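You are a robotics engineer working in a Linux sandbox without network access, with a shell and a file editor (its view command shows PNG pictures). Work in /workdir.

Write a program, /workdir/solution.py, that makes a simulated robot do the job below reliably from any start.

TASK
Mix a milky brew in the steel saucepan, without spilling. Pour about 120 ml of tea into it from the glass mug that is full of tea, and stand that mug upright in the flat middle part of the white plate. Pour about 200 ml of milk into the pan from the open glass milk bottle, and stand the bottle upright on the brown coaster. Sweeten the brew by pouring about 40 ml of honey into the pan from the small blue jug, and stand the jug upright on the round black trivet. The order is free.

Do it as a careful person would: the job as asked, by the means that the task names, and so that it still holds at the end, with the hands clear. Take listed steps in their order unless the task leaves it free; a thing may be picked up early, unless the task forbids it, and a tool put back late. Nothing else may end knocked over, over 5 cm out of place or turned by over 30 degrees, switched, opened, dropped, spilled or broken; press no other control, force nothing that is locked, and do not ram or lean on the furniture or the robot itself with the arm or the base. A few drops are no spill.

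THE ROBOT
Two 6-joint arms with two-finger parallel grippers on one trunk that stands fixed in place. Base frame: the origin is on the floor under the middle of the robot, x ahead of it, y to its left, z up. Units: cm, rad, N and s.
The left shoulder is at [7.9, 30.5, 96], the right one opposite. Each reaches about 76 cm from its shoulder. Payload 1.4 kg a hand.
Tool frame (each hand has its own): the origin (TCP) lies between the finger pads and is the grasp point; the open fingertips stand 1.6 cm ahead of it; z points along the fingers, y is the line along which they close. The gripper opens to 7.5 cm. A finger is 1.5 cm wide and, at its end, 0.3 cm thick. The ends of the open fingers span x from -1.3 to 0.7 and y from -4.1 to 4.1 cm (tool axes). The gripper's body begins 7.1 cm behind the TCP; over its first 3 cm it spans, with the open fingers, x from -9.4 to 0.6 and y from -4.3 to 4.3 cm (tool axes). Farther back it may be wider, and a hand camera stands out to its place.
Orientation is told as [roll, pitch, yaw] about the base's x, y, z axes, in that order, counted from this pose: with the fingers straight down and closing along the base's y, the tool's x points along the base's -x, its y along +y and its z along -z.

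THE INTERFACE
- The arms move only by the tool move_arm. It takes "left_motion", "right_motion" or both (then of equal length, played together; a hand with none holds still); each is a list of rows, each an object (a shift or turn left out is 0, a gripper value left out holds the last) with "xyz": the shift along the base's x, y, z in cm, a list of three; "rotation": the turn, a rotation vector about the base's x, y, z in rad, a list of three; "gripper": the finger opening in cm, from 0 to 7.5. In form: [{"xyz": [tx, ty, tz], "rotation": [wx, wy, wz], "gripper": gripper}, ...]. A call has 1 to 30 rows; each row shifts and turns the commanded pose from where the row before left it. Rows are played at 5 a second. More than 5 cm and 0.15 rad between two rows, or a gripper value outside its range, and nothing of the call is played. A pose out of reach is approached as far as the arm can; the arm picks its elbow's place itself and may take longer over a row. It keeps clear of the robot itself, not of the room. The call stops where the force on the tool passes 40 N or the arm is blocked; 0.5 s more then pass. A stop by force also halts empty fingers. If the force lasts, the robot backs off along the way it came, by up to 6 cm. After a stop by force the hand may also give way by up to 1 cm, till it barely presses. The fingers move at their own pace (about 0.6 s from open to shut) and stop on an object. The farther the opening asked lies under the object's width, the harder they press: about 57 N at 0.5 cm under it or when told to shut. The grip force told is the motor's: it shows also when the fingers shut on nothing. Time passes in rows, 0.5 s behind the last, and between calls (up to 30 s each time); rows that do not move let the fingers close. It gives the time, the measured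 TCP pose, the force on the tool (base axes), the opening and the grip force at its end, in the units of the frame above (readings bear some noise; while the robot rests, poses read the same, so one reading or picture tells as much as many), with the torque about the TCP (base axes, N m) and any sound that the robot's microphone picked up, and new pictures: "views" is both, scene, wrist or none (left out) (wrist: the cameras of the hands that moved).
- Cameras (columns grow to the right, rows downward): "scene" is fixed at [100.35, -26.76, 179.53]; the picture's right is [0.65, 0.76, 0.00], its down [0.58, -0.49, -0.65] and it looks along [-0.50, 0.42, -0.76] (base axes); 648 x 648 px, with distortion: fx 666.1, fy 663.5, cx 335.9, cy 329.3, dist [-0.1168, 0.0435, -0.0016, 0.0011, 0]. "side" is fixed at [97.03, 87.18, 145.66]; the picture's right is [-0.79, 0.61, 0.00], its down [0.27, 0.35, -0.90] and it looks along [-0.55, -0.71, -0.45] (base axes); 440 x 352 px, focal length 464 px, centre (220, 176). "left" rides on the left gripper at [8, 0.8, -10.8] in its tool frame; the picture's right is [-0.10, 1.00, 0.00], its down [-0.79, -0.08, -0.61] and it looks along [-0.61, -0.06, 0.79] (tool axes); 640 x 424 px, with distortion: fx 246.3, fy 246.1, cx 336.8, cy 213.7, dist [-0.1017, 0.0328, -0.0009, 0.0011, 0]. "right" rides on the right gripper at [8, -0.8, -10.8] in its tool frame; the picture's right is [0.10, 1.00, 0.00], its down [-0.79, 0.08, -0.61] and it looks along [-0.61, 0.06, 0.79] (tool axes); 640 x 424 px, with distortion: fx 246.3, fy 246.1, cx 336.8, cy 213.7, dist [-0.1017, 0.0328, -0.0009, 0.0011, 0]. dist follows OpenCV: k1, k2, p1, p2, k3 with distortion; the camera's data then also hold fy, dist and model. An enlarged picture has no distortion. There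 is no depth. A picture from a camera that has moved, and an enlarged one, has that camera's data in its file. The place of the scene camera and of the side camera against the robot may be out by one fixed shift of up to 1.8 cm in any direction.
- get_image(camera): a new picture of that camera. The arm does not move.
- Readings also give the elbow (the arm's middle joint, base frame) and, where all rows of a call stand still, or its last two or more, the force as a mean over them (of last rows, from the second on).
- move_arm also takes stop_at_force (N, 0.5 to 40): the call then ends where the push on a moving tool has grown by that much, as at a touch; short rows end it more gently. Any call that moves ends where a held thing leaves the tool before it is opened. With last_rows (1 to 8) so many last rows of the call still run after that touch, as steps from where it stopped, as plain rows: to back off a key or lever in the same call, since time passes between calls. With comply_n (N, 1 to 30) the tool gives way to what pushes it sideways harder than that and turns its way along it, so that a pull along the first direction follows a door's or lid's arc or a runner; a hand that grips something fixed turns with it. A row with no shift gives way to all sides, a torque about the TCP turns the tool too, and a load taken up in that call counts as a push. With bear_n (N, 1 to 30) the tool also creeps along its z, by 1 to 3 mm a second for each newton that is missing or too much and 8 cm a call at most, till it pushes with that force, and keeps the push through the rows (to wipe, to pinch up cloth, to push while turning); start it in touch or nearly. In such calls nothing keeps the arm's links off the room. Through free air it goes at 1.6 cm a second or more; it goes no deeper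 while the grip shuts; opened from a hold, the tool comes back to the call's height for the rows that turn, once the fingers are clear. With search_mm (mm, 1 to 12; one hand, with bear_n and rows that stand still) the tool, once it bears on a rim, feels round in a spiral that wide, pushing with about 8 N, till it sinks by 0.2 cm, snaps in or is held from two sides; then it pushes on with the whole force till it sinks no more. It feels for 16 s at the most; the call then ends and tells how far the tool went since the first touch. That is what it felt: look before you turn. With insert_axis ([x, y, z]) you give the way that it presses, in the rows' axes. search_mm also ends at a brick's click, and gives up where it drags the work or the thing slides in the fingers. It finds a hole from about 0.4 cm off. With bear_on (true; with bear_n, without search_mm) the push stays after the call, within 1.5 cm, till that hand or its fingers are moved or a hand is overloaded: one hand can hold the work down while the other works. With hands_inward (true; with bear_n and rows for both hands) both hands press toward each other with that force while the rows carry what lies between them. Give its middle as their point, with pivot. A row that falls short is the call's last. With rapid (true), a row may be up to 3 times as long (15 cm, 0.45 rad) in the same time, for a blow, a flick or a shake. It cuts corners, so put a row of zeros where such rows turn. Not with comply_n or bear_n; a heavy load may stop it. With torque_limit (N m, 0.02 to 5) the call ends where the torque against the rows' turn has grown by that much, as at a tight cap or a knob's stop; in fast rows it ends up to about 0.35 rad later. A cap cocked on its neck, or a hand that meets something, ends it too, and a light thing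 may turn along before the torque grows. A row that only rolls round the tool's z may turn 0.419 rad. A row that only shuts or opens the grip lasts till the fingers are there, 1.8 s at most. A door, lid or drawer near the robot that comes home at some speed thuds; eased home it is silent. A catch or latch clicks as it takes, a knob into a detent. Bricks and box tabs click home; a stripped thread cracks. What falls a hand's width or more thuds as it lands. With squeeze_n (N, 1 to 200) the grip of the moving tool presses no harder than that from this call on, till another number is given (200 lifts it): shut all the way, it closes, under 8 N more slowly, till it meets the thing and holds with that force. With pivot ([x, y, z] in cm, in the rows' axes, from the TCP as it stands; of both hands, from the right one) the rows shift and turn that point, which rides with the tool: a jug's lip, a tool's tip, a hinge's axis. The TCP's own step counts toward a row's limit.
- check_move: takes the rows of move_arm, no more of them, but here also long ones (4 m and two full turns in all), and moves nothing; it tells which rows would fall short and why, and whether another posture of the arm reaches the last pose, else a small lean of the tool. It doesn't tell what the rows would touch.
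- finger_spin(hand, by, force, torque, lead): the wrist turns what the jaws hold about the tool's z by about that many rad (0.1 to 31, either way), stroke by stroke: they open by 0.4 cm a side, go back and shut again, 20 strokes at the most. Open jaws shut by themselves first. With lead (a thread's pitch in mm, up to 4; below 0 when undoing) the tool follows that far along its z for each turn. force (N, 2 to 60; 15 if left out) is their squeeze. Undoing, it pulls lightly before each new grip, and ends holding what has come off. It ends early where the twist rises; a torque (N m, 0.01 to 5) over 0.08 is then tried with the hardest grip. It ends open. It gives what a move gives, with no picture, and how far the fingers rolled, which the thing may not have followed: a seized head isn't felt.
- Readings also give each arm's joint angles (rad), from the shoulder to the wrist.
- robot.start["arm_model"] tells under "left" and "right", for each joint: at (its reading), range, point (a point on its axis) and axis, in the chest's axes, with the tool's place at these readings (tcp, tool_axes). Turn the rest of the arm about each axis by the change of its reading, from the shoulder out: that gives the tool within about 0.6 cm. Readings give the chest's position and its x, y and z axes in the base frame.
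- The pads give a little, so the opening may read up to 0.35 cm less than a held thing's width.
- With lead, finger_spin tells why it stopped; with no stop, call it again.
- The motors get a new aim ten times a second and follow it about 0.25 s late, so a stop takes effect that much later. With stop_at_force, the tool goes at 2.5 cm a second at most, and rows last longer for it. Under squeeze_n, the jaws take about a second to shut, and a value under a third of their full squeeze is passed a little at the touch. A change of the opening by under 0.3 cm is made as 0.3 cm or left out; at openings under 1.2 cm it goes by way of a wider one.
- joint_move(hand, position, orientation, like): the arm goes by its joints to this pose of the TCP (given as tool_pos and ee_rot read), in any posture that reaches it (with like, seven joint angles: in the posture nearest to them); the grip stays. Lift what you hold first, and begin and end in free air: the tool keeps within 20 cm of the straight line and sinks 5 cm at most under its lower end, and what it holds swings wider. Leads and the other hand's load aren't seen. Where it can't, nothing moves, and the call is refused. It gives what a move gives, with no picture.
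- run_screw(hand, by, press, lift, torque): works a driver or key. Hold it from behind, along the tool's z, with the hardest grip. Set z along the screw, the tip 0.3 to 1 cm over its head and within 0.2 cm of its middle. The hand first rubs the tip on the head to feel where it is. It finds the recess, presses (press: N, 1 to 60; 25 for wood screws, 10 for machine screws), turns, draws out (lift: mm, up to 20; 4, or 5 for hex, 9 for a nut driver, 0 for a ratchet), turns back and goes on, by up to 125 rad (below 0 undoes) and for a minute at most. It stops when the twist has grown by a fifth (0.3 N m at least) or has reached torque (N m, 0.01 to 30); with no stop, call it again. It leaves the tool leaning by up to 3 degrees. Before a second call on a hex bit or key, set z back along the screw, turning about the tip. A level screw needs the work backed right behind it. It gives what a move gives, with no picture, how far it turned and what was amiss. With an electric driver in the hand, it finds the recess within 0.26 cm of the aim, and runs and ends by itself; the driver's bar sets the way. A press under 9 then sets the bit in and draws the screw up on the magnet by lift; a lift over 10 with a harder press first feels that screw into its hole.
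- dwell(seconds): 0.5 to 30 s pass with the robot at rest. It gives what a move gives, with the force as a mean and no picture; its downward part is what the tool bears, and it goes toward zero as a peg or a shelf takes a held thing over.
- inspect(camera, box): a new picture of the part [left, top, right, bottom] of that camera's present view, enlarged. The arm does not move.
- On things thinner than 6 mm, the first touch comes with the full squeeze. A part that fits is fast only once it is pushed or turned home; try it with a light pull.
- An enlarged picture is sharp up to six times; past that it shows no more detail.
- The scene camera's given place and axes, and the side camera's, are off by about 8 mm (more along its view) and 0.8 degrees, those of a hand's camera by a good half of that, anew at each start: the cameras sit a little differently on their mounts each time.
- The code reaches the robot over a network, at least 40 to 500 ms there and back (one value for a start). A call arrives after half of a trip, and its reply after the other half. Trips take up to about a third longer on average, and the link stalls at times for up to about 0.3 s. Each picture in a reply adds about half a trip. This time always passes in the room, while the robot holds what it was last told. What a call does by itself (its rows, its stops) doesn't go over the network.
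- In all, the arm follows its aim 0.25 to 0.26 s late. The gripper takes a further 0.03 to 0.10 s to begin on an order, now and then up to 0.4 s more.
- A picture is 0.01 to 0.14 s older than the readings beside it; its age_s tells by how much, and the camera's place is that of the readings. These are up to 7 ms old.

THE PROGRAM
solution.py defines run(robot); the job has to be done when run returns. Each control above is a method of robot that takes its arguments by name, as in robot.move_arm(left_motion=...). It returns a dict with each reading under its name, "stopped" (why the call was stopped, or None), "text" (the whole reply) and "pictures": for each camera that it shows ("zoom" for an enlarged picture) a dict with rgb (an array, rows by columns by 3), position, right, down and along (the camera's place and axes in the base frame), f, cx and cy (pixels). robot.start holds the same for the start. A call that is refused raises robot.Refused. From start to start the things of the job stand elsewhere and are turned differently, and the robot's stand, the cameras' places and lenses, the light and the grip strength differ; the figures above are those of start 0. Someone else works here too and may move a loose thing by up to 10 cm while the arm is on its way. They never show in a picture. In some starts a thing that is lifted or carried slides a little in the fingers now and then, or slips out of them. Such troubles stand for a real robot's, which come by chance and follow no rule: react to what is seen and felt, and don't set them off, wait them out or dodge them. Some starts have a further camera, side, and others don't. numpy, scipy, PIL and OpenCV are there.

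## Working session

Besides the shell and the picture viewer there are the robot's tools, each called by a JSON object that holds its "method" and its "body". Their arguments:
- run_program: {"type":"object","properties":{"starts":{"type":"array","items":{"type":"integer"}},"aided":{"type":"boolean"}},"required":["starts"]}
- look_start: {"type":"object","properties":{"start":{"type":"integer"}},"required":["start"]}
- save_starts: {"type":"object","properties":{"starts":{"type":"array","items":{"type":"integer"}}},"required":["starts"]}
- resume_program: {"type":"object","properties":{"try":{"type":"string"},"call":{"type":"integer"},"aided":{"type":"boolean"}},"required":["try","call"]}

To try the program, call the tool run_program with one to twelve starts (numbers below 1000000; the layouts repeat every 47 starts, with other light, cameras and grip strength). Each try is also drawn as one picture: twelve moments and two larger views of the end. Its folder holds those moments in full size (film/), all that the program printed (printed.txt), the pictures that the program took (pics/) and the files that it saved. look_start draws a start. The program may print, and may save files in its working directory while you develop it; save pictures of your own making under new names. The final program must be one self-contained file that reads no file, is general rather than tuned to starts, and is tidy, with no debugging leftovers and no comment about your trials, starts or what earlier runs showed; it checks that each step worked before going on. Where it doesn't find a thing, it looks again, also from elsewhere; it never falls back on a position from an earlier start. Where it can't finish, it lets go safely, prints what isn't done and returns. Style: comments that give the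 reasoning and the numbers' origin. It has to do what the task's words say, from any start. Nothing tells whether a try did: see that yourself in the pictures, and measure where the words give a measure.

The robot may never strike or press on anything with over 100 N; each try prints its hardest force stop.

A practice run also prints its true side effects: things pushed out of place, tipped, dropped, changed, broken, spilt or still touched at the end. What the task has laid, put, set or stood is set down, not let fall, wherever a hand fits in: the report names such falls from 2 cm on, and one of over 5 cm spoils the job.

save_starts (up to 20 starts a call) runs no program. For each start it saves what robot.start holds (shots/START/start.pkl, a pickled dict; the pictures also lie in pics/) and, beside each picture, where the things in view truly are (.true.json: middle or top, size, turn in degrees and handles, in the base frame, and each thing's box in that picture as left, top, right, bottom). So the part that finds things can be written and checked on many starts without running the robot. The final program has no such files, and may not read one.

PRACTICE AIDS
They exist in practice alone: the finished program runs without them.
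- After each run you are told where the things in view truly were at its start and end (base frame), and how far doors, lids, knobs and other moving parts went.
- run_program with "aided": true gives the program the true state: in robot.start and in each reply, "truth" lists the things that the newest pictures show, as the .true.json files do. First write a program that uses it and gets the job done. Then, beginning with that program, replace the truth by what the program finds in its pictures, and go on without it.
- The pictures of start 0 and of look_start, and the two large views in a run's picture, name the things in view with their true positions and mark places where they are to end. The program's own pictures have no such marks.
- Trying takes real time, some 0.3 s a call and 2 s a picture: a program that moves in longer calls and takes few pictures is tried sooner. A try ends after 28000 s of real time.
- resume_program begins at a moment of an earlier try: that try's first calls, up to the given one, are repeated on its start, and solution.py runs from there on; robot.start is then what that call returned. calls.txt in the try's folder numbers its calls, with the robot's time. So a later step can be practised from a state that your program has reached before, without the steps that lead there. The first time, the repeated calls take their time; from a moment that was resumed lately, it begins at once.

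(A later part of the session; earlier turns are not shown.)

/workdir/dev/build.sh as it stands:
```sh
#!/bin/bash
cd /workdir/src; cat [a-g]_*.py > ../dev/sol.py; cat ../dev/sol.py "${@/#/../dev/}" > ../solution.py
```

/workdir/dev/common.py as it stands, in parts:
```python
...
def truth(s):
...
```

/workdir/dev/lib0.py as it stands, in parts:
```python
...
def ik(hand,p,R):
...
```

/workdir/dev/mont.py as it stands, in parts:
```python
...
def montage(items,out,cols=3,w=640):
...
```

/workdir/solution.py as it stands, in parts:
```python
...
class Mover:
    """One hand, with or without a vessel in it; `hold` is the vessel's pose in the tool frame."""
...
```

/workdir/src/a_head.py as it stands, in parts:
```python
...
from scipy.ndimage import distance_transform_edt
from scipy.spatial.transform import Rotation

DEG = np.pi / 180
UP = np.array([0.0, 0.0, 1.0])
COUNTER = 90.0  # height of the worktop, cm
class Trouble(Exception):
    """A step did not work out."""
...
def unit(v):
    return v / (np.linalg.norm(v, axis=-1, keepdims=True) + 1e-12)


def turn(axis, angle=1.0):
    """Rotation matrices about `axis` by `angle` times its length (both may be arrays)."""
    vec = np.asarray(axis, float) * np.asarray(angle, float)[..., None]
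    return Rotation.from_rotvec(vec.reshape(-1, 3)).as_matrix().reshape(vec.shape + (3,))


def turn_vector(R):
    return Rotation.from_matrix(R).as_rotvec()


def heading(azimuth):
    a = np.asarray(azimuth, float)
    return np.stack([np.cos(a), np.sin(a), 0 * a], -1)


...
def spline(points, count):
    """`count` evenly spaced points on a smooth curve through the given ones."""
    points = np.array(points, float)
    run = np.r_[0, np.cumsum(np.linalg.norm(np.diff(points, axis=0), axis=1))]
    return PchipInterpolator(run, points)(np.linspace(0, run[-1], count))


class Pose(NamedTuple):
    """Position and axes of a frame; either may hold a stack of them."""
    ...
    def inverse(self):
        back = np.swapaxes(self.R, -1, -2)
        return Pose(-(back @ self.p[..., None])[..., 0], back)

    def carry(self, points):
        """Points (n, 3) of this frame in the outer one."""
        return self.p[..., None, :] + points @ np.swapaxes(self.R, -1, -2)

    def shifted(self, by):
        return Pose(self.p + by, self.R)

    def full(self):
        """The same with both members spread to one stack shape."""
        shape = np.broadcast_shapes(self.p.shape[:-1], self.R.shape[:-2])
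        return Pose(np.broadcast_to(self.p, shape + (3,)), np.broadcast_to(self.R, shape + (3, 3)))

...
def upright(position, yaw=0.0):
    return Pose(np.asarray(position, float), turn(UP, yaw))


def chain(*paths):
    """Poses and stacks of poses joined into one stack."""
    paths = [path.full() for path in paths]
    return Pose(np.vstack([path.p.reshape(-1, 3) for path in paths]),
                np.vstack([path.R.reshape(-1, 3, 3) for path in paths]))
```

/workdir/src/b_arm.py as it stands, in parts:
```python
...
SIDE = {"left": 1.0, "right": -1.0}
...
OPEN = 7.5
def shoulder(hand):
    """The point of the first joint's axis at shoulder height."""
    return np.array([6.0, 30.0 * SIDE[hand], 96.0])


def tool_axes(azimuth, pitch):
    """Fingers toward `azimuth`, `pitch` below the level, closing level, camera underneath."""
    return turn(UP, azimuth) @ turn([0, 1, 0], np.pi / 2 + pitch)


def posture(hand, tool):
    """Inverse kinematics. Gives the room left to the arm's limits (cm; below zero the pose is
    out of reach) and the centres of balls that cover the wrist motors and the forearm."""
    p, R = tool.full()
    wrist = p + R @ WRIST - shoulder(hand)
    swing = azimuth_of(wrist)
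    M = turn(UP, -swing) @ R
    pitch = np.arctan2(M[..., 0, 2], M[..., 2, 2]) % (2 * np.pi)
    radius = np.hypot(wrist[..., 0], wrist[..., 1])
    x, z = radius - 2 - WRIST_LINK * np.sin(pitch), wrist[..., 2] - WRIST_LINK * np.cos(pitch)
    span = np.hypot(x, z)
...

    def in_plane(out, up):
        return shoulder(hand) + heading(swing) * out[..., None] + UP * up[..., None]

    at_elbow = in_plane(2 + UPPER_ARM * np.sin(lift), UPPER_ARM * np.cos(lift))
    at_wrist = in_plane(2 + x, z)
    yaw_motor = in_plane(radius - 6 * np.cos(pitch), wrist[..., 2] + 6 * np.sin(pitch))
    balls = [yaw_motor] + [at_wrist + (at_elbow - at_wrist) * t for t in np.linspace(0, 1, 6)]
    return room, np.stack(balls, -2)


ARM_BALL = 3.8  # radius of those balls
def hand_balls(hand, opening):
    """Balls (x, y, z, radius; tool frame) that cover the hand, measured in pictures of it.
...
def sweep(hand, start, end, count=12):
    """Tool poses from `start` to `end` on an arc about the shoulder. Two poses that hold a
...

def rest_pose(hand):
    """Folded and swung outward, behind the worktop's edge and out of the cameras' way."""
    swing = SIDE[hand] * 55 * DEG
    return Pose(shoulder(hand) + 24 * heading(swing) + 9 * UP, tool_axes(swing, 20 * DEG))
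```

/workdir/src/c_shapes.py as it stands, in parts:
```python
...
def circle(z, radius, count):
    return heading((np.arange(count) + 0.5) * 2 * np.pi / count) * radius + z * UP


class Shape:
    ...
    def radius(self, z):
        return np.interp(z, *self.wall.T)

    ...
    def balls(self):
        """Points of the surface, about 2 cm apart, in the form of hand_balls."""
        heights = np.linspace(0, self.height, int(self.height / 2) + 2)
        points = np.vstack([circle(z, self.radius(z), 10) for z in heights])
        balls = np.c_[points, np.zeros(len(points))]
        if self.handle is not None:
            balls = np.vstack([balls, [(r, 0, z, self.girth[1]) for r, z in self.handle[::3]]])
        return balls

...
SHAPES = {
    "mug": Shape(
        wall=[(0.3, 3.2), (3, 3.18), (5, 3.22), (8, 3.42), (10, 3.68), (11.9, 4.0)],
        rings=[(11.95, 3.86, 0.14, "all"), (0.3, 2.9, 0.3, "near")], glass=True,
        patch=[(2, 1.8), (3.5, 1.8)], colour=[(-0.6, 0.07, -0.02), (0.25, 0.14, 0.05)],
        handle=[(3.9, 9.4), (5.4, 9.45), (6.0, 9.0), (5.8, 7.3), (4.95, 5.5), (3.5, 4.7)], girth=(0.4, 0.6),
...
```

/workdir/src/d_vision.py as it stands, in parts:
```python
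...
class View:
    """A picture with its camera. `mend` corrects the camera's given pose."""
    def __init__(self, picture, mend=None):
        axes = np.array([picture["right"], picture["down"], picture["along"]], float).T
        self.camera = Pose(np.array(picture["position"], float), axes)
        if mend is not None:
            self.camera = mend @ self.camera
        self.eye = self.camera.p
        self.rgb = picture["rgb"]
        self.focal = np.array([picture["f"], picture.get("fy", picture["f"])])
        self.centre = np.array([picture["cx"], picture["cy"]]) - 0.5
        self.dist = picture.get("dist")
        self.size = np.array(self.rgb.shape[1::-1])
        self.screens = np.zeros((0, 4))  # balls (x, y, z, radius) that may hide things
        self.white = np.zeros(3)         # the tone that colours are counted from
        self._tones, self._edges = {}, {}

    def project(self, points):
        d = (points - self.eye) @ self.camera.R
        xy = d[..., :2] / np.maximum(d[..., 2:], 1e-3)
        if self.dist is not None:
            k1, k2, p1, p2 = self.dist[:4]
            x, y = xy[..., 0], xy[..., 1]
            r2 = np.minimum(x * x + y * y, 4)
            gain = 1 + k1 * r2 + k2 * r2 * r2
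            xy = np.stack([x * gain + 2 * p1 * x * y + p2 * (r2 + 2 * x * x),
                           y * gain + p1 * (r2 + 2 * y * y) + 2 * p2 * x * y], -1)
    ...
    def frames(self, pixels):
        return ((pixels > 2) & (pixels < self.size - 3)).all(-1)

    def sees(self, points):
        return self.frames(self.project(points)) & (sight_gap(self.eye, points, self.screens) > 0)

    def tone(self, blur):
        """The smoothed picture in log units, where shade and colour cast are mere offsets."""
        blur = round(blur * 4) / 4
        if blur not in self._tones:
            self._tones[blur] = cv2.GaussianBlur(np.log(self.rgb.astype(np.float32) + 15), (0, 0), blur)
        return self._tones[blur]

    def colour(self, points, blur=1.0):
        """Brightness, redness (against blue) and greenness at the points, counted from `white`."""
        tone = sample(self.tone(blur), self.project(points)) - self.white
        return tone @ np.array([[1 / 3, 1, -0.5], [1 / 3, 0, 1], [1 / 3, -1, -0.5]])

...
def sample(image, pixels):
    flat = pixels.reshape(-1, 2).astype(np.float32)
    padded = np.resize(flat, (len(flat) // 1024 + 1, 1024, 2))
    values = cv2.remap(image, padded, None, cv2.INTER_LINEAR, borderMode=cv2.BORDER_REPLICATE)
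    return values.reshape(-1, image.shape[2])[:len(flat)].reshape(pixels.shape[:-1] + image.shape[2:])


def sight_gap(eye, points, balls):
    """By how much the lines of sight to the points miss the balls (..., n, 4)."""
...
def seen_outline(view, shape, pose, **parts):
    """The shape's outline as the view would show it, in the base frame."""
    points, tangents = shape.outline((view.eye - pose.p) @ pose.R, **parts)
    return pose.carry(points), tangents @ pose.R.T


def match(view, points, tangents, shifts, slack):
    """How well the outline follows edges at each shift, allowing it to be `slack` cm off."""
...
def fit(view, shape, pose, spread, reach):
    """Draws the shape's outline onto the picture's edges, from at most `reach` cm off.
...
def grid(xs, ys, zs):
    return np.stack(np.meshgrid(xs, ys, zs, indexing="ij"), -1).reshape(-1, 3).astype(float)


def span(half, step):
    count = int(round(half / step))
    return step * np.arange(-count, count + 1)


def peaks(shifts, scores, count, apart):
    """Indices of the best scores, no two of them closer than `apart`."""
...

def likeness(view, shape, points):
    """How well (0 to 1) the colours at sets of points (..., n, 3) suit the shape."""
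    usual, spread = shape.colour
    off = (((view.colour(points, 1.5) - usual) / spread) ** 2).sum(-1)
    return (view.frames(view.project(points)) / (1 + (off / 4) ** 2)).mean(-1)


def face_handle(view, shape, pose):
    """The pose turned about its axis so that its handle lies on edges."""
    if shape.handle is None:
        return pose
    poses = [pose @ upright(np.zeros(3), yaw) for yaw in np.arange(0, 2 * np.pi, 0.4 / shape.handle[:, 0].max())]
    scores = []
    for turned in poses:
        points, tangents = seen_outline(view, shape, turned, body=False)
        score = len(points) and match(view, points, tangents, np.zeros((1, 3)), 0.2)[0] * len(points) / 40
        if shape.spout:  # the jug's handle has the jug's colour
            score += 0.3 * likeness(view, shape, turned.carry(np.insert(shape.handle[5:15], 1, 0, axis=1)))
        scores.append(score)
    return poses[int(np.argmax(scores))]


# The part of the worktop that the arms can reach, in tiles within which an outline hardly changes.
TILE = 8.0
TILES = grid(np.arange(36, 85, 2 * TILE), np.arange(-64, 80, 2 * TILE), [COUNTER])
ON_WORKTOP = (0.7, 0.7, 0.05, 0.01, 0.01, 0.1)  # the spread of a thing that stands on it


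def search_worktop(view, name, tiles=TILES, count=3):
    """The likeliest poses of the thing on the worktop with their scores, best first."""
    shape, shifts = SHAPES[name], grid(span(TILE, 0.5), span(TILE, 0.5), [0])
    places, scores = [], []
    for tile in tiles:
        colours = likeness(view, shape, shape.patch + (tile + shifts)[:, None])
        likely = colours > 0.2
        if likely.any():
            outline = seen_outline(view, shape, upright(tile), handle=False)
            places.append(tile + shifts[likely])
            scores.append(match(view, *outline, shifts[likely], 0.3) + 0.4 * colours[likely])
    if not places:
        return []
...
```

```bash
cd /workdir; python3 - <<'E'
s=open('src/c_shapes.py').read()
s=s.replace('''        points = np.vstack([circle(z, self.radius(z), 10) for z in heights])
        balls = np.c_[points, np.zeros(len(points))]
        if self.handle is not None:
            balls = np.vstack([balls, [(r, 0, z, self.girth[1]) for r, z in self.handle[::3]]])
''','''        points = np.vstack([circle(z, self.radius(z), int(3 * self.radius(z))) for z in heights])
        balls = np.c_[points, np.zeros(len(points))]
        if self.handle is not None:
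            balls = np.vstack([balls, [(r, 0, z, self.girth[1]) for r, z in self.handle[1::2]]])
''')
s=s.replace("patch=[(2, 1.8), (3.5, 1.8)], colour=[(-0.6, 0.07, -0.02)","patch=[(2, 1.8), (4, 1.8), (6, 1.8)], colour=[(-0.65, 0.07, -0.02)")
open('src/c_shapes.py','w').write(s)

s=open('src/b_arm.py').read()
s=s.replace("out of reach) and the centres of balls that cover the wrist motors and the forearm.","out of reach) and the centres of balls that cover the arm from the wrist to the shoulder.")
s=s.replace('''    return room, np.stack(balls, -2)''','''    balls += [at_elbow + (shoulder(hand) - at_elbow) * t for t in (0.25, 0.5, 0.75)]
    return room, np.stack(balls, -2)''')
a=s.index('def rest_pose')
s=s[:a]+'''def placed(balls, pose):
    """Balls (x, y, z, radius) of a frame in the outer one."""
    centres = pose.carry(balls[:, :3])
    return np.concatenate([centres, np.broadcast_to(balls[:, 3:], centres.shape[:-1] + (1,))], -1)


def arm_screens(hand, tool, opening):
    """Balls that hide what the arm hides, grown a little to close the gaps between them."""
    links = posture(hand, tool)[1]
    links = np.concatenate([links, np.full(links.shape[:-1] + (1,), ARM_BALL + 1)], -1)
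    return np.concatenate([links, placed(hand_balls(hand, opening) + [0, 0, 0, 0.45], tool)], -2)


def hanging(hand, swing):
    """The arm folded behind the worktop's edge with its fingers down, swung outward by `swing`."""
    swing *= SIDE[hand]
    return Pose(shoulder(hand) + 20 * heading(swing) + 6 * UP, tool_axes(swing, 90 * DEG))


def lookout(hand):
    """High over the worktop's edge, from where the hand's camera overlooks all within reach."""
    swing = -8 * DEG * SIDE[hand]
    return Pose(shoulder(hand) + 22 * heading(swing) + 22 * UP, tool_axes(swing, 55 * DEG))


'''
open('src/b_arm.py','w').write(s)

s=open('src/d_vision.py').read()
a=s.index('def likeness')
s=s[:a]+'''def likeness(view, shape, points):
    """How well (0 to 1) the colour at each point suits the shape."""
    usual, spread = shape.colour
    off = (((view.colour(points, 1.5) - usual) / spread) ** 2).sum(-1)
    return view.frames(view.project(points)) / (1 + (off / 4) ** 2)


def judge(view, shape, pose):
    """How sure it is that the thing is there: outline (up to 1) and colour (up to 0.4)."""
    points, tangents = seen_outline(view, shape, pose, handle=not shape.glass)
    patch = pose.carry(shape.patch)
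    seen, plain = view.sees(points), view.sees(patch)
    if seen.mean() < 0.25:
        return 0.0
    edges = match(view, points[seen], tangents[seen], np.zeros((1, 3)), 0.06)[0]
    return float(edges + 0.4 * (likeness(view, shape, patch[plain]).mean() if plain.any() else 0.5))


def shown(view, shape, pose):
    """The share of the thing's outline that nothing hides."""
    return view.sees(seen_outline(view, shape, pose)[0]).mean()


def handle_scores(view, shape, pose, turns):
    """How well the handle lies on edges with the thing turned by each of `turns` about its axis."""
    scores = np.zeros(len(turns))
    for i, angle in enumerate(turns):
        turned = pose @ upright(np.zeros(3), angle)
        points, tangents = seen_outline(view, shape, turned, body=False)
        seen = view.sees(points)
        if seen.any():
            scores[i] = match(view, points[seen], tangents[seen], np.zeros((1, 3)), 0.15)[0] * seen.sum() / 40
        if not shape.glass:
            scores[i] += 0.4 * likeness(view, shape, turned.carry(np.insert(shape.handle[5:15], 1, 0, axis=1))).mean()
    return scores


def all_round(shape):
    """Turns about the axis that move the handle's end by 0.3 cm each."""
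    return np.arange(0, 2 * np.pi, 0.3 / shape.handle[:, 0].max())


def face_handle(view, shape, pose):
    """The pose turned about its axis so that its handle lies on edges."""
    if shape.handle is None:
        return pose
    turns = all_round(shape)
    return pose @ upright(np.zeros(3), turns[handle_scores(view, shape, pose, turns).argmax()])


def candidates(view, shape, tiles, shifts, slack, count, others=None):
    """The likeliest poses of the thing, best first. Each of the poses `tiles` is tried at all
    `shifts`, which must be small enough to leave the outline much the same.
    Places that one of the things `others` takes up are left out."""
    places, scores, axes = [], [], []
    for tile in tiles:
        patch = tile.carry(shape.patch)
        # Some of the patch may be hidden, so its better half counts.
        colours = np.sort(likeness(view, shape, patch + shifts[:, None]))[:, len(patch) // 2:].mean(-1)
        likely = colours >= 0.4 * colours.max() + 1e-3
        for name, pose in (others or {}).items():
            likely &= np.linalg.norm((tile.p + shifts - pose.p)[:, :2], axis=1) > SHAPES[name].width + shape.width - 3
        if likely.any():
            points, tangents = seen_outline(view, shape, tile, handle=False)
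            seen = view.sees(points) | (len(tiles) > 1)
            if seen.any():
                scores.append(match(view, points[seen], tangents[seen], shifts[likely], slack) + 0.3 * colours[likely])
                places.append(tile.p + shifts[likely])
                axes += [tile.R] * likely.sum()
    if not places:
        return []
    places, scores = np.vstack(places), np.concatenate(scores)
    return [Pose(places[i], axes[i]) for i in peaks(places, scores, count, 4 * slack)]


def worktop_tone(view):
    """The median tone of the worktop, which is mostly bare."""
    points = grid(np.arange(42, 80, 2.0), np.arange(-40, 50, 2.0), [COUNTER])
    return np.median(sample(view.tone(1), view.project(points[view.sees(points)])), 0)


class Fingers:
    """The outline of the open fingers as their hand's camera sees it (tool frame)."""
    height = 0.0
    LOWER_EDGE = spline([(0.7, 3.98, 1.22), (0.7, 4.19, -0.08), (0.7, 4.55, -1.78), (0.7, 5.31, -3.58), (0.7, 6.0, -5.28)], 22)
    UPPER_EDGE = spline([(-0.68, 3.75, 1.22), (-1.83, 3.75, -0.08), (-2.79, 3.75, -1.38), (-3.57, 3.75, -2.58)], 14)

    def outline(self, eye):
        edges = [edge * [1, side, 1] for edge in (self.LOWER_EDGE, self.UPPER_EDGE) for side in (-1, 1)]
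        return np.vstack(edges), unit(np.vstack([np.gradient(edge, axis=0) for edge in edges]))


def mount_error(view, tool):
    """The correction (tool frame) that makes the hand's camera see the fingers where they are."""
    shifts = grid(*[span(1.5, 0.1)] * 3)
    scores = match(view, *seen_outline(view, Fingers(), tool), shifts, 0.08) - 0.02 * (shifts ** 2).sum(1)
    seen, share = fit(view, Fingers(), tool.shifted(shifts[scores.argmax()]), [0.4] * 3 + [0.005] * 3, 0.15)
    return seen.inverse() @ tool, share


'''
s=s.replace('''        self._tones, self._edges = {}, {}

''','''        self._tones, self._edges = {}, {}

    def box_round(self, points):
        """The box, of the picture's own proportions and inside it, that holds the points."""
        pixels = self.project(points)
        low, high = np.maximum(pixels.min(0), 0), np.minimum(pixels.max(0), self.size)
        half = self.size * np.clip(((high - low) / self.size).max(), 1 / 6, 1) / 2  # sharp up to six times
        middle = np.clip((low + high) / 2, half, self.size - half)
        return [int(v) for v in np.r_[middle - half, middle + half]]

''',1)
open('src/d_vision.py','w').write(s)
E
cat > src/f_robot.py <<'E'
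# ---------------------------------------------------------------- driving the arms

LEVER = 17.0  # a turn of the hand counts as the way of a point this far from its axis, cm


def gap_between(a, b):
    """The shift and the turn (a rotation vector) that lead from pose `a` to pose `b`."""
    return b.p - a.p, turn_vector(b.R @ np.swapaxes(a.R, -1, -2))


class Arm:
    """One arm. Its soft joints leave the hand short of the command, so the command is led
    beyond the aim by what the readings show to be missing."""

    def __init__(self, robot, hand):
        self.robot, self.hand = robot, hand
        self.read(robot.start)
        self.aim = self.command = self.pose
        self.vessel = self.hold = None

    def read(self, reply):
        axes = Rotation.from_euler("xyz", reply[f"{self.hand}_ee_rot"]).as_matrix() @ np.diag([-1.0, 1.0, -1.0])
        self.pose = Pose(np.array(reply[f"{self.hand}_tool_pos"], float), axes)
        self.opening = reply[f"{self.hand}_grip_width"]
        self.force = np.array(reply[f"{self.hand}_contact_force"], float)

    def mover(self):
        return Mover(self.hand, self.vessel, self.hold, self.opening)

    def load(self):
        """The held vessel's pose."""
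        return self.pose @ self.hold

    def play(self, rows, **options):
        """Plays rows. Gives why they were stopped, if they were."""
        reply = self.robot.move_arm(**{f"{self.hand}_motion": rows}, **options)
        self.read(reply)
        if reply["stopped"]:
            self.aim = self.command = self.pose
        return reply["stopped"]

    def drive(self, commands, pace, **options):
        """Takes the command along a path at up to `pace` cm a row, easing in and out of each call."""
        path = chain(self.command, commands)
        shifts, turns = gap_between(path.at(slice(-1)), path.at(slice(1, None)))
        steps = np.maximum(np.linalg.norm(shifts, axis=1), LEVER * np.linalg.norm(turns, axis=1)) + 1e-6
        run = np.r_[0, np.cumsum(steps)]
        axes_at = Slerp(run, Rotation.from_matrix(path.R))
        stops = np.linspace(0, run[-1], int(run[-1] / (26 * pace)) + 2)
        for begin, end in zip(stops, stops[1:]):
            count = int((end - begin) / pace) + 4
            speeds = np.minimum(np.minimum(np.arange(count), np.arange(count)[::-1]) + 0.5, 3)
            at = np.minimum(begin + (end - begin) * np.r_[0, np.cumsum(speeds)] / speeds.sum(), run[-1])
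            poses = Pose(np.stack([np.interp(at, run, column) for column in path.p.T], -1), axes_at(at).as_matrix())
            rows = [{"xyz": shift.tolist(), "rotation": twist.tolist()}
                    for shift, twist in zip(*gap_between(poses.at(slice(-1)), poses.at(slice(1, None))))]
            self.command = poses.at(-1)
            stopped = self.play(rows, **options)
            if stopped:
                return stopped
        return None

    def follow(self, path, pace=2.4, keep_lead=False, **options):
        """Moves the hand along a path of poses. Friction's share of the lead only holds for the
        last direction, so unless told otherwise, only the part that makes up for sag is kept."""
        path = chain(path)
        shift, twist = gap_between(self.aim, self.command)
        if not keep_lead:
            shift, twist = UP * np.clip(shift[2], 0, 1.5), 0 * twist
        self.aim = path.at(-1)
        return self.drive(Pose(path.p + shift, turn(twist) @ path.R), pace, **options)

    def go(self, path, pace=2.4, keep_lead=False):
        """The same, for a way that must be free."""
        stopped = self.follow(path, pace, keep_lead)
        if stopped:
            raise Trouble(f"the {self.hand} arm was stopped: {stopped}")

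    def settle(self, within=0.2, tries=4):
        """Leads the command on until the hand reads its aim."""
        for _ in range(tries):
            shift, twist = gap_between(self.pose, self.aim)
            lead = np.linalg.norm(self.command.p + shift - self.aim.p)
            if max(np.linalg.norm(shift), LEVER * np.linalg.norm(twist) / 1.5) < within or lead > 3.0:
                return
            stopped = self.drive(Pose(self.command.p + 0.8 * shift, turn(0.8 * twist) @ self.command.R), 1.0)
            if stopped:
                raise Trouble(f"the {self.hand} arm was stopped: {stopped}")

    def grip(self, opening, **options):
        self.play([{"gripper": float(opening)}, {}, {}, {}], **options)


# ---------------------------------------------------------------- looking

def thing_screens(name, pose):
    """Balls that hide what the thing hides."""
    balls = SHAPES[name].balls()
    return placed(balls + [0, 0, 0, 1.0] * (balls[:, 3:] == 0), pose)


class Eyes:
    """Takes pictures, with the cameras' errors mended and what hides things marked."""

    def __init__(self, robot, arms, things):
        self.robot, self.arms, self.things = robot, arms, things
        self.first = dict(robot.start["pictures"])
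        self.fixed = [name for name in ("scene", "side") if name in self.first]
        self.mends = {name: upright(np.zeros(3)) for name in self.first}  # a hand's is in its tool frame
        self.whites = {name: worktop_tone(View(self.first[name])) for name in self.fixed}
        self.first_tools = {hand: arm.pose for hand, arm in arms.items()}

    def _view(self, camera, picture, about, moved=None):
        mend = self.mends[camera]
        if camera in self.arms:
            tool = self.arms[camera].pose
            mend = tool @ mend @ (moved or tool).inverse()
        view = View(picture, mend)
        view.white = self.whites.get(camera, view.white)
        screens = [arm_screens(hand, arm.pose, arm.opening) for hand, arm in self.arms.items()]
        solid = dict(self.things, **{arm.vessel: arm.load() for arm in self.arms.values() if arm.vessel})
        screens += [thing_screens(name, pose) for name, pose in solid.items() if name != about and not SHAPES[name].flat]
        screens = np.vstack(screens)
        # A camera can't be hidden by its own housing and stalk.
        view.screens = screens[np.linalg.norm(screens[:, :3] - view.eye, axis=1) > screens[:, 3] + 2.5]
        return view

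    def expected(self, camera, about=None):
        """The camera as it stands now, without taking a picture: to tell what it would see."""
        return self._view(camera, self.first[camera], about, self.first_tools.get(camera))

    def wide(self, camera, about=None):
        """A new picture. The thing `about` isn't counted as hiding anything."""
        return self._view(camera, self.robot.get_image(camera=camera)["pictures"][camera], about)

    def close(self, camera, name, pose, margin):
        """An enlarged picture of the thing at that pose, with `margin` cm round it."""
        view = self.expected(camera)
        points = pose.carry(SHAPES[name].balls()[:, :3])
        points = (points + margin * np.vstack([np.eye(3), -np.eye(3)])[:, None]).reshape(-1, 3)
        reply = self.robot.inspect(camera=camera, box=view.box_round(points))
        return self._view(camera, reply["pictures"]["zoom"], name)


E
sed -i 's/from scipy.spatial.transform import Rotation/from scipy.spatial.transform import Rotation, Slerp/' src/a_head.py
cat > dev/spy.py <<'E'


# ---- development wrapper
import pickle, sys, traceback
np.set_printoptions(precision=2, suppress=True, linewidth=220)
exec('''NAMES={'glass mug':'mug','steel saucepan':'pan','glass milk bottle':'bottle','milk jug':'jug','white plate':'plate','coaster':'coaster','trivet':'trivet'}''')
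def truth_map(truth):
    T={}
    for t in truth or []:
        n=NAMES.get(t['name'])
        if not n or n in T or 'centre' not in t: continue
        c=np.array(t['centre'],float);y=np.radians(t['yaw'])
        c=c-heading(y)*{'mug':1.2,'pan':9.2,'jug':1.85}.get(n,0);c[2]=t['foot_top_z'][0]
        T[n]=upright(c,y)
    return T
LOG=[];OUT=[sys.stdout];VIEWS=[]
def say(*a): print(*a,file=OUT[0]);print(*a)
def jpg(rgb): return cv2.imencode('.jpg',rgb,[cv2.IMWRITE_JPEG_QUALITY,96,cv2.IMWRITE_JPEG_SAMPLING_FACTOR,cv2.IMWRITE_JPEG_SAMPLING_FACTOR_444])[1]
def keep(tag,view,name=None,pose=None,**more):
    "log a view with a fitted pose"
    if not hasattr(view,'_jpg'): view._jpg=jpg(view.rgb)
    VIEWS.append(dict(tag=tag,call=len(LOG),jpg=view._jpg,cam=tuple(view.camera),focal=view.focal,centre=view.centre,dist=view.dist,white=view.white,
        screens=view.screens.astype(np.float32),name=name,pose=None if pose is None else tuple(pose),**more))
    return len(VIEWS)-1
class Spy:
    def __init__(s,robot): s._r=robot;s.start=robot.start;s.Refused=robot.Refused;s.truth=truth_map(robot.start.get('truth'));s.raw=robot.start.get('truth')
    def __getattr__(s,k):
        f=getattr(s._r,k)
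        def g(**kw):
            r=f(**kw);s.last=r;LOG.append((k,kw,{a:b for a,b in r.items() if a!='pictures'}))
            if r.get('truth'): s.truth.update(truth_map(r['truth']));s.raw=r['truth']
            if k=='move_arm':
                h='left' if 'left_motion' in kw else 'right'
                print(f"   #{len(LOG)} t={r['time_s']} {h} n={len(kw[h+'_motion'])}",np.array(r[h+'_tool_pos']),'F',np.array(r[h+'_contact_force']),'w',r[h+'_grip_width'],r[h+'_grasp_force'],r['stopped'] or '',
                      *[f'{a}: {b}' for a,b in r.items() if not a.startswith(('left_','right_','chest')) and a not in('pictures','text','time_s','stopped','truth')])
            return r
        return g
_run=globals().get('run')
def run(robot):
    OUT[0]=sys.stdout;sys.stdout=open('out.txt','w')
    try: (globals().get('main') or _run)(Spy(robot))
    except Exception: traceback.print_exc(file=sys.stdout);traceback.print_exc(file=OUT[0],limit=-3)
    pickle.dump((LOG,VIEWS),open('log.pkl','wb'));sys.stdout.close();sys.stdout=OUT[0]
E
cat > dev/p2.py <<'E'
def park_swing(hand, eye):
    pts=grid(np.arange(34,80,4.),np.arange(-60,70,4.),[COUNTER+3]);sw=np.array([0,30,60,90,120])*DEG
    hid=[(sight_gap(eye,pts,arm_screens(hand,hanging(hand,s),OPEN))<2).mean() for s in sw]
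    print(hand,'hidden',np.array(hid));return sw[np.argmin(hid)]
def main(robot):
    things={};arms={h:Arm(robot,h) for h in SIDE};E=Eyes(robot,arms,things)
    for h,a in arms.items():
        a.go(Pose(np.array([a.pose.p[0]-3,a.pose.p[1],102.]),a.pose.R))
        a.go(sweep(h,a.aim,hanging(h,park_swing(h,E.expected('scene').eye))))
    v=E.wide('scene');keep('survey',v,truth={k:tuple(p) for k,p in robot.truth.items()})
    for n in SHAPES:
        z=E.close('scene',n,robot.truth[n],3.5);keep('true',z,n,robot.truth[n])
    for h,a in arms.items():
        a.go(sweep(h,a.aim,lookout(h)));a.settle()
        v=E.wide(h);v.screens=v.screens[:0];m,sh=mount_error(v,a.pose);E.mends[h]=m;print(h,'mount',m.p,sh)
        v=E.wide(h);E.whites[h]=v.white=worktop_tone(v);keep('lookout '+h,v)
        keep('mug '+h,E.close(h,'mug',robot.truth['mug'],4),'mug',robot.truth['mug'])
E
dev/build.sh spy.py p2.py; python3 -c "
import solution as s
for h in s.SIDE:
    print(s.posture(h,s.lookout(h))[0],s.posture(h,s.hanging(h,0))[0],s.posture(h,s.hanging(h,2.1))[0])"
```

```text
-0.34286230505693793 0.8379348615421134 0.8379348615421134
-0.34286230505693793 0.8379348615421134 0.8379348615421134
```

```bash
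cd /workdir/dev; python3 -c "
from sol import *
import lib0
np.set_printoptions(precision=2,suppress=True)
for r,z,p in [(22,22,55),(24,18,55),(26,18,50),(24,16,50),(20,6,90),(22,4,90),(23,-7,90),(22,2,90)]:
    P=Pose(shoulder('left')+[r,0,z],tool_axes(0,p*DEG));print(r,z,p,lib0.ik('left',*P),posture('left',P)[0])"
```

```text
22 22 55 [ 0.   -0.27  1.24  1.56 -0.    0.  ] -0.34286230505693793
24 18 55 [ 0.   -0.32  1.49  1.36 -0.    0.  ] 2.568977846013695
26 18 50 [ 0.   -0.34  1.55  1.24 -0.    0.  ] 4.469957508103849
24 16 50 [ 0.   -0.45  1.7   1.19 -0.    0.  ] 5.123675699944192
20 6 90 [ 0.   -0.1   1.76  1.48 -0.    0.  ] 0.8379348615421134
22 4 90 [ 0.   -0.03  1.78  1.4  -0.    0.  ] 2.101275883655842
23 -7 90 [ 0.    0.07  2.11  0.95 -0.    0.  ] 8.741440195875906
22 2 90 [ 0.   -0.03  1.86  1.32 -0.    0.  ] 3.290596288720844
```

```bash
cd /workdir; sed -i 's/20 \* heading(swing) + 6 \* UP/20 * heading(swing) + 4 * UP/; s/22 \* heading(swing) + 22 \* UP, tool_axes(swing, 55 \* DEG)/24 * heading(swing) + 18 * UP, tool_axes(swing, 52 * DEG)/' src/b_arm.py; sed -i 's/,102\.\]/,100.]/' dev/p2.py; dev/build.sh spy.py p2.py
cat > dev/show.py <<'E'
from sol import *
import pickle,sys,glob
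np.set_printoptions(precision=2,suppress=True,linewidth=200)
def last(s): return sorted(glob.glob(f'/workdir/runs/*_start{s}'))[-1] if str(s).isdigit() else glob.glob(f'/workdir/runs/{s}*')[0]
def logs(s): return pickle.load(open(last(s)+'/log.pkl','rb'))
def view(d):
    c=Pose(*d['cam']);v=View(dict(rgb=cv2.imdecode(d['jpg'],1),position=c.p,right=c.R[:,0],down=c.R[:,1],along=c.R[:,2],f=d['focal'][0],fy=d['focal'][1],cx=d['centre'][0]+.5,cy=d['centre'][1]+.5,dist=d['dist']))
    v.white=d['white'];v.screens=d['screens'].astype(float);return v
def dots(im,v,P,col,r=1.2):
    for u in v.project(P):
        if np.abs(u).max()<3000: cv2.circle(im,(int(u[0]*16),int(u[1]*16)),int(r*16),col,-1,cv2.LINE_AA,4)
def drawn(v,items=(),marks=None):
    im=v.rgb[:,:,::-1].copy()
    for n,p in items:
        P,_=seen_outline(v,SHAPES[n],p);ok=v.sees(P);dots(im,v,P[ok],(0,255,0));dots(im,v,P[~ok],(0,0,255),.8)
    if marks is not None: dots(im,v,np.array(marks),(255,255,0),1)
    return im[::-1,::-1].copy() if v.camera.R[2,1]>0.05 else im
def sheet(items,cols=4,w=480,out='/workdir/viz/m.png'):
    from mont import montage
    montage([(t,im[:,:,::-1]) for t,im in items],out,cols,w)
def pic(d,over=True): return drawn(view(d),[(d['name'],Pose(*d['pose']))] if over and d['pose'] is not None else [],d.get('marks') if over else None)
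if __name__=='__main__':
    items=[]
    for s in sys.argv[1].split(','):
        L,V=logs(s);sel=sys.argv[2] if len(sys.argv)>2 else ''
        if sel=='?': print([(i,d['tag'],d['name']) for i,d in enumerate(V)]);continue
        idx=eval(sel) if sel[:1] in '[r' and sel[:2]!='re' and sel[:2]!='ri' and sel else [i for i,d in enumerate(V) if __import__('re').search(sel,f"{d['tag']} {d['name']}")]
        items+=[(f"{s}/{i} {V[i]['tag']}",pic(V[i],len(sys.argv)<6)) for i in idx if i<len(V)]
    if items: sheet(items[:40],*[int(a) for a in sys.argv[3:5]])
E
```

```text
(no output)
```

{"method": "run_program", "body": {"starts": [0,5,19,29,37,4], "aided": true}}

```text
start 0: the program ran to its end; ended at 12 s after 11 calls; force stops 0; side effects: none; picture: runs/009_start0/film.png
truly, at the start (base frame, cm): glass mug middle [51.1, 5.9, 96.1], turned -135.0 degrees; steel saucepan middle [57.0, 16.0, 96.2], turned -90.0 degrees; white plate top [44.9, -16.2, 90.8], turned -97.0 degrees; glass milk bottle middle [61.6, 47.4, 99.4], turned 92.0 degrees; coaster top [46.0, 52.7, 90.6], turned -179.0 degrees; milk jug middle [40.3, 22.8, 95.0], turned 63.0 degrees; trivet top [70.0, 2.0, 91.8], turned -90.0 degrees; teaspoon middle [45.0, -40.0, 90.7], turned 0.0 degrees; white plate middle [44.9, -16.2, 91.0], turned -97.0 degrees; coaster middle [46.0, 52.7, 90.3], turned -179.0 degrees; tea cupboard drawer middle [59.2, -37.5, 77.9], slid to 0.0 (shut 0.0, open 47.5); top drawer unit drawer middle [59.1, 25.0, 77.9], slid to 0.0 (shut 0.0, open 47.5); tea strainer middle [66.5, -25.0, 92.4], turned 82.0 degrees; second drawer unit drawer middle [59.1, 25.0, 63.5], slid to 0.0 (shut 0.0, open 47.5); ginger slice middle [69.8, -49.2, 91.7],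 turned -90.0 degrees; ginger slice middle [68.2, -53.7, 91.7], turned -43.0 degrees
truly, at the end (base frame, cm): glass mug middle [51.1, 5.9, 96.1], turned -135.0 degrees; steel saucepan middle [57.0, 16.0, 96.2], turned -90.0 degrees; white plate top [44.9, -16.2, 90.8], turned -97.0 degrees; glass milk bottle middle [61.6, 47.4, 99.4], turned 92.0 degrees; coaster top [46.0, 52.7, 90.6], turned -179.0 degrees; milk jug middle [40.3, 22.8, 95.0], turned 63.0 degrees; trivet top [70.0, 2.0, 91.8], turned -90.0 degrees; white plate middle [44.9, -16.2, 91.0], turned -97.0 degrees; teaspoon middle [45.0, -40.0, 90.7], turned 0.0 degrees; coaster middle [46.0, 52.7, 90.3], turned -179.0 degrees; top drawer unit drawer middle [59.1, 25.0, 77.9], slid to 0.0 (shut 0.0, open 47.5); tea cupboard drawer middle [59.2, -37.5, 77.9], slid to 0.0 (shut 0.0, open 47.5); tea strainer middle [66.5, -25.0, 92.4], turned 82.0 degrees
truly, parts that move: tea cupboard drawer slides from 0 (shut) to 475 (open) mm: 0 at the start, 0 to 0 on the way, 0 at the end; top drawer unit drawer slides from 0 (shut) to 475 (open) mm: 0 at the start, 0 to 0 on the way, 0 at the end; second drawer unit drawer slides from 0 (shut) to 475 (open) mm: 0 at the start, 0 to 0 on the way, 0 at the end
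Traceback (most recent call last):
  File "solution.py", line 1069, in run
    try: (globals().get('main') or _run)(Spy(robot))
         ~~~~~~~~~~~~~~~~~~~~~~~~~~~~~~~^^^^^^^^^^^^
  File "solution.py", line 1083, in main
    z=E.close('scene',n,robot.truth[n],3.5);keep('true',z,n,robot.truth[n])
                        ~~~~~~~~~~~^^^
KeyError: 'trivet'

start 5: the program ran to its end; ended at 13 s after 11 calls; force stops 0; side effects: none; picture: runs/009_start5/film.png
truly, at the start (base frame, cm): glass mug middle [51.1, -4.1, 96.1], turned -135.0 degrees; steel saucepan middle [57.0, 6.0, 96.2], turned -90.0 degrees; white plate top [45.4, -28.2, 90.8], turned -142.0 degrees; glass milk bottle middle [47.3, 45.2, 99.4], turned -62.0 degrees; coaster top [40.3, 23.1, 90.6], turned -100.0 degrees; milk jug middle [41.4, 5.3, 95.0], turned -110.0 degrees; trivet top [70.0, -8.0, 91.8], turned -90.0 degrees; coaster middle [40.3, 23.1, 90.3], turned -100.0 degrees; white plate middle [45.4, -28.2, 91.0], turned -142.0 degrees; teaspoon middle [45.0, -50.0, 90.7], turned 0.0 degrees; tea cupboard drawer middle [59.2, -47.5, 77.9], slid to 0.0 (shut 0.0, open 47.5); top drawer unit drawer middle [59.1, 15.0, 77.9], slid to 0.0 (shut 0.0, open 47.5); tea strainer middle [66.5, -35.0, 92.4], turned 82.0 degrees; second drawer unit drawer middle [59.1, 15.0, 63.5], slid to 0.0 (shut 0.0, open 47.5)
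truly, at the end (base frame, cm): glass mug middle [51.1, -4.1, 96.1], turned -135.0 degrees; steel saucepan middle [57.0, 6.0, 96.2], turned -90.0 degrees; white plate top [45.4, -28.2, 90.8], turned -142.0 degrees; glass milk bottle middle [47.3, 45.2, 99.4], turned -62.0 degrees; coaster top [40.3, 23.1, 90.6], turned -100.0 degrees; milk jug middle [41.4, 5.3, 95.0], turned -110.0 degrees; trivet top [70.0, -8.0, 91.8], turned -90.0 degrees; teaspoon middle [45.0, -50.0, 90.7], turned 0.0 degrees; white plate middle [45.4, -28.2, 91.0], turned -142.0 degrees; coaster middle [40.3, 23.1, 90.3], turned -100.0 degrees
truly, parts that move: tea cupboard drawer slides from 0 (shut) to 475 (open) mm: 0 at the start, 0 to 0 on the way, 0 at the end; top drawer unit drawer slides from 0 (shut) to 475 (open) mm: 0 at the start, 0 to 0 on the way, 0 at the end; second drawer unit drawer slides from 0 (shut) to 475 (open) mm: 0 at the start, 0 to 0 on the way, 0 at the end
Traceback (most recent call last):
  File "solution.py", line 1069, in run
    try: (globals().get('main') or _run)(Spy(robot))
         ~~~~~~~~~~~~~~~~~~~~~~~~~~~~~~~^^^^^^^^^^^^
  File "solution.py", line 1083, in main
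    z=E.close('scene',n,robot.truth[n],3.5);keep('true',z,n,robot.truth[n])
                        ~~~~~~~~~~~^^^
KeyError: 'trivet'

start 19: the program ran to its end; ended at 10 s after 11 calls; force stops 0; side effects: none; picture: runs/009_start19/film.png
truly, at the start (base frame, cm): glass mug middle [51.1, 5.9, 96.1], turned -135.0 degrees; steel saucepan middle [57.0, 16.0, 96.2], turned -90.0 degrees; white plate top [43.4, -18.6, 90.8], turned -79.0 degrees; glass milk bottle middle [55.8, 42.4, 99.4], turned -108.0 degrees; coaster top [40.8, 47.9, 90.6], turned 93.0 degrees; milk jug middle [40.6, 21.3, 95.0], turned 69.0 degrees; trivet top [70.0, 2.0, 91.8], turned -90.0 degrees; teaspoon middle [45.0, -40.0, 90.7], turned 0.0 degrees; coaster middle [40.8, 47.9, 90.3], turned 93.0 degrees; white plate middle [43.4, -18.6, 91.0], turned -79.0 degrees; top drawer unit drawer middle [59.1, 25.0, 77.9], slid to 0.0 (shut 0.0, open 47.5); tea cupboard drawer middle [59.2, -37.5, 77.9], slid to 0.0 (shut 0.0, open 47.5); second drawer unit drawer middle [59.1, 25.0, 63.5], slid to 0.0 (shut 0.0, open 47.5); tea strainer middle [66.5, -25.0, 92.4], turned 82.0 degrees; ginger slice middle [68.2, -53.7, 91.7], turned -43.0 degrees
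truly, at the end (base frame, cm): glass mug middle [51.1, 5.9, 96.1], turned -135.0 degrees; steel saucepan middle [57.0, 16.0, 96.2], turned -90.0 degrees; white plate top [43.4, -18.6, 90.8], turned -79.0 degrees; glass milk bottle middle [55.8, 42.4, 99.4], turned -108.0 degrees; coaster top [40.8, 47.9, 90.6], turned 93.0 degrees; milk jug middle [40.6, 21.3, 95.0], turned 69.0 degrees; trivet top [70.0, 2.0, 91.8], turned -90.0 degrees; teaspoon middle [45.0, -40.0, 90.7], turned 0.0 degrees; coaster middle [40.8, 47.9, 90.3], turned 93.0 degrees; white plate middle [43.4, -18.6, 91.0], turned -79.0 degrees; tea cupboard drawer middle [59.2, -37.5, 77.9], slid to 0.0 (shut 0.0, open 47.5)
truly, parts that move: top drawer unit drawer slides from 0 (shut) to 475 (open) mm: 0 at the start, 0 to 0 on the way, 0 at the end; tea cupboard drawer slides from 0 (shut) to 475 (open) mm: 0 at the start, 0 to 0 on the way, 0 at the end; second drawer unit drawer slides from 0 (shut) to 475 (open) mm: 0 at the start, 0 to 0 on the way, 0 at the end
Traceback (most recent call last):
  File "solution.py", line 1069, in run
    try: (globals().get('main') or _run)(Spy(robot))
         ~~~~~~~~~~~~~~~~~~~~~~~~~~~~~~~^^^^^^^^^^^^
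  File "solution.py", line 1083, in main
    z=E.close('scene',n,robot.truth[n],3.5);keep('true',z,n,robot.truth[n])
                        ~~~~~~~~~~~^^^
KeyError: 'trivet'

start 29: the program ran to its end; ended at 9 s after 11 calls; force stops 0; side effects: milk is still touched; picture: runs/009_start29/film.png
truly, at the start (base frame, cm): glass mug middle [51.1, -4.1, 96.1], turned -135.0 degrees; steel saucepan middle [57.0, 6.0, 96.2], turned -90.0 degrees; white plate top [43.2, -30.4, 90.8], turned -10.0 degrees; glass milk bottle middle [40.7, 30.7, 99.4], turned 42.0 degrees; coaster top [49.8, 46.7, 90.6], turned -179.0 degrees; milk jug middle [41.4, 5.3, 95.0], turned -110.0 degrees; trivet top [70.0, -8.0, 91.8], turned -90.0 degrees; teaspoon middle [45.0, -50.0, 90.7], turned 0.0 degrees; white plate middle [43.2, -30.4, 91.0], turned -10.0 degrees; coaster middle [49.8, 46.7, 90.3], turned -179.0 degrees; top drawer unit drawer middle [59.1, 15.0, 77.9], slid to 0.0 (shut 0.0, open 47.5); tea cupboard drawer middle [59.2, -47.5, 77.9], slid to 0.0 (shut 0.0, open 47.5)
truly, at the end (base frame, cm): glass mug middle [51.1, -4.1, 96.1], turned -135.0 degrees; steel saucepan middle [57.0, 6.0, 96.2], turned -90.0 degrees; white plate top [43.2, -30.4, 90.8], turned -10.0 degrees; glass milk bottle middle [39.3, 30.7, 99.7], turned 42.0 degrees; coaster top [49.8, 46.7, 90.6], turned -179.0 degrees; milk jug middle [41.4, 5.3, 95.0], turned -110.0 degrees; trivet top [70.0, -8.0, 91.8], turned -90.0 degrees; white plate middle [43.2, -30.4, 91.0], turned -10.0 degrees; coaster middle [49.8, 46.7, 90.3], turned -179.0 degrees; teaspoon middle [45.0, -50.0, 90.7], turned 0.0 degrees; top drawer unit drawer middle [59.1, 15.0, 77.9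], slid to 0.0 (shut 0.0, open 47.5); tea strainer middle [66.5, -35.0, 92.4], turned 82.0 degrees; tea cupboard drawer middle [59.2, -47.5, 77.9], slid to 0.0 (shut 0.0, open 47.5)
truly, parts that move: top drawer unit drawer slides from 0 (shut) to 475 (open) mm: 0 at the start, 0 to 0 on the way, 0 at the end; tea cupboard drawer slides from 0 (shut) to 475 (open) mm: 0 at the start, 0 to 0 on the way, 0 at the end
Traceback (most recent call last):
  File "solution.py", line 1069, in run
    try: (globals().get('main') or _run)(Spy(robot))
         ~~~~~~~~~~~~~~~~~~~~~~~~~~~~~~~^^^^^^^^^^^^
  File "solution.py", line 1083, in main
    z=E.close('scene',n,robot.truth[n],3.5);keep('true',z,n,robot.truth[n])
                        ~~~~~~~~~~~^^^
KeyError: 'trivet'

start 37: the program ran to its end; ended at 15 s after 11 calls; force stops 0; side effects: none; picture: runs/009_start37/film.png
truly, at the start (base frame, cm): glass mug middle [51.1, -4.1, 96.1], turned -135.0 degrees; steel saucepan middle [57.0, 6.0, 96.2], turned -90.0 degrees; white plate top [44.0, -29.5, 90.8], turned -94.0 degrees; glass milk bottle middle [53.8, 44.2, 99.4], turned -117.0 degrees; coaster top [40.5, 30.3, 90.6], turned -179.0 degrees; milk jug middle [42.1, 11.0, 95.0], turned -86.0 degrees; trivet top [70.0, -8.0, 91.8], turned -90.0 degrees; coaster middle [40.5, 30.3, 90.3], turned -179.0 degrees; teaspoon middle [45.0, -50.0, 90.7], turned 0.0 degrees; white plate middle [44.0, -29.5, 91.0], turned -94.0 degrees; top drawer unit drawer middle [59.1, 15.0, 77.9], slid to 0.0 (shut 0.0, open 47.5); tea cupboard drawer middle [59.2, -47.5, 77.9], slid to 0.0 (shut 0.0, open 47.5)
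truly, at the end (base frame, cm): glass mug middle [51.1, -4.1, 96.1], turned -135.0 degrees; steel saucepan middle [57.0, 6.0, 96.2], turned -90.0 degrees; white plate top [44.0, -29.5, 90.8], turned -94.0 degrees; glass milk bottle middle [53.8, 44.2, 99.4], turned -117.0 degrees; coaster top [40.5, 30.3, 90.6], turned -179.0 degrees; milk jug middle [42.1, 11.0, 95.0], turned -86.0 degrees; trivet top [70.0, -8.0, 91.8], turned -90.0 degrees; teaspoon middle [45.0, -50.0, 90.7], turned 0.0 degrees; white plate middle [44.0, -29.5, 91.0], turned -94.0 degrees; coaster middle [40.5, 30.3, 90.3], turned -179.0 degrees
truly, parts that move: top drawer unit drawer slides from 0 (shut) to 475 (open) mm: 0 at the start, 0 to 0 on the way, 0 at the end; tea cupboard drawer slides from 0 (shut) to 475 (open) mm: 0 at the start, 0 to 0 on the way, 0 at the end
Traceback (most recent call last):
  File "solution.py", line 1069, in run
    try: (globals().get('main') or _run)(Spy(robot))
         ~~~~~~~~~~~~~~~~~~~~~~~~~~~~~~~^^^^^^^^^^^^
  File "solution.py", line 1083, in main
    z=E.close('scene',n,robot.truth[n],3.5);keep('true',z,n,robot.truth[n])
                        ~~~~~~~~~~~^^^
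KeyError: 'trivet'

start 4: the program ran to its end; ended at 10 s after 11 calls; force stops 0; side effects: none; picture: runs/009_start4/film.png
truly, at the start (base frame, cm): glass mug middle [56.1, 10.9, 96.1], turned -135.0 degrees; steel saucepan middle [62.0, 21.0, 96.2], turned -90.0 degrees; white plate top [54.0, -12.3, 90.8], turned -3.0 degrees; glass milk bottle middle [60.0, 58.2, 99.4], turned 71.0 degrees; coaster top [45.4, 49.4, 90.6], turned -102.0 degrees; milk jug middle [44.3, 31.1, 95.0], turned 115.0 degrees; trivet top [75.0, 7.0, 91.8], turned -90.0 degrees; teaspoon middle [50.0, -35.0, 90.7], turned 0.0 degrees; coaster middle [45.4, 49.4, 90.3], turned -102.0 degrees; white plate middle [54.0, -12.3, 91.0], turned -3.0 degrees; top drawer unit drawer middle [64.1, 30.0, 77.9], slid to 0.0 (shut 0.0, open 47.5); tea cupboard drawer middle [64.2, -32.5, 77.9], slid to 0.0 (shut 0.0, open 47.5); second drawer unit drawer middle [64.1, 30.0, 63.5], slid to 0.0 (shut 0.0, open 47.5); tea strainer middle [71.5, -20.0, 92.4], turned 82.0 degrees
truly, at the end (base frame, cm): glass mug middle [56.1, 10.9, 96.1], turned -135.0 degrees; steel saucepan middle [62.0, 21.0, 96.2], turned -90.0 degrees; white plate top [54.0, -12.3, 90.8], turned -3.0 degrees; glass milk bottle middle [60.0, 58.2, 99.4], turned 71.0 degrees; coaster top [45.4, 49.4, 90.6], turned -102.0 degrees; milk jug middle [44.3, 31.1, 95.0], turned 115.0 degrees; trivet top [75.0, 7.0, 91.8], turned -90.0 degrees; teaspoon middle [50.0, -35.0, 90.7], turned 0.0 degrees; coaster middle [45.4, 49.4, 90.3], turned -102.0 degrees; white plate middle [54.0, -12.3, 91.0], turned -3.0 degrees
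truly, parts that move: top drawer unit drawer slides from 0 (shut) to 475 (open) mm: 0 at the start, 0 to 0 on the way, 0 at the end; tea cupboard drawer slides from 0 (shut) to 475 (open) mm: 0 at the start, 0 to 0 on the way, 0 at the end; second drawer unit drawer slides from 0 (shut) to 475 (open) mm: 0 at the start, 0 to 0 on the way, 0 at the end
Traceback (most recent call last):
  File "solution.py", line 1069, in run
    try: (globals().get('main') or _run)(Spy(robot))
         ~~~~~~~~~~~~~~~~~~~~~~~~~~~~~~~^^^^^^^^^^^^
  File "solution.py", line 1083, in main
    z=E.close('scene',n,robot.truth[n],3.5);keep('true',z,n,robot.truth[n])
                        ~~~~~~~~~~~^^^
KeyError: 'trivet'
```

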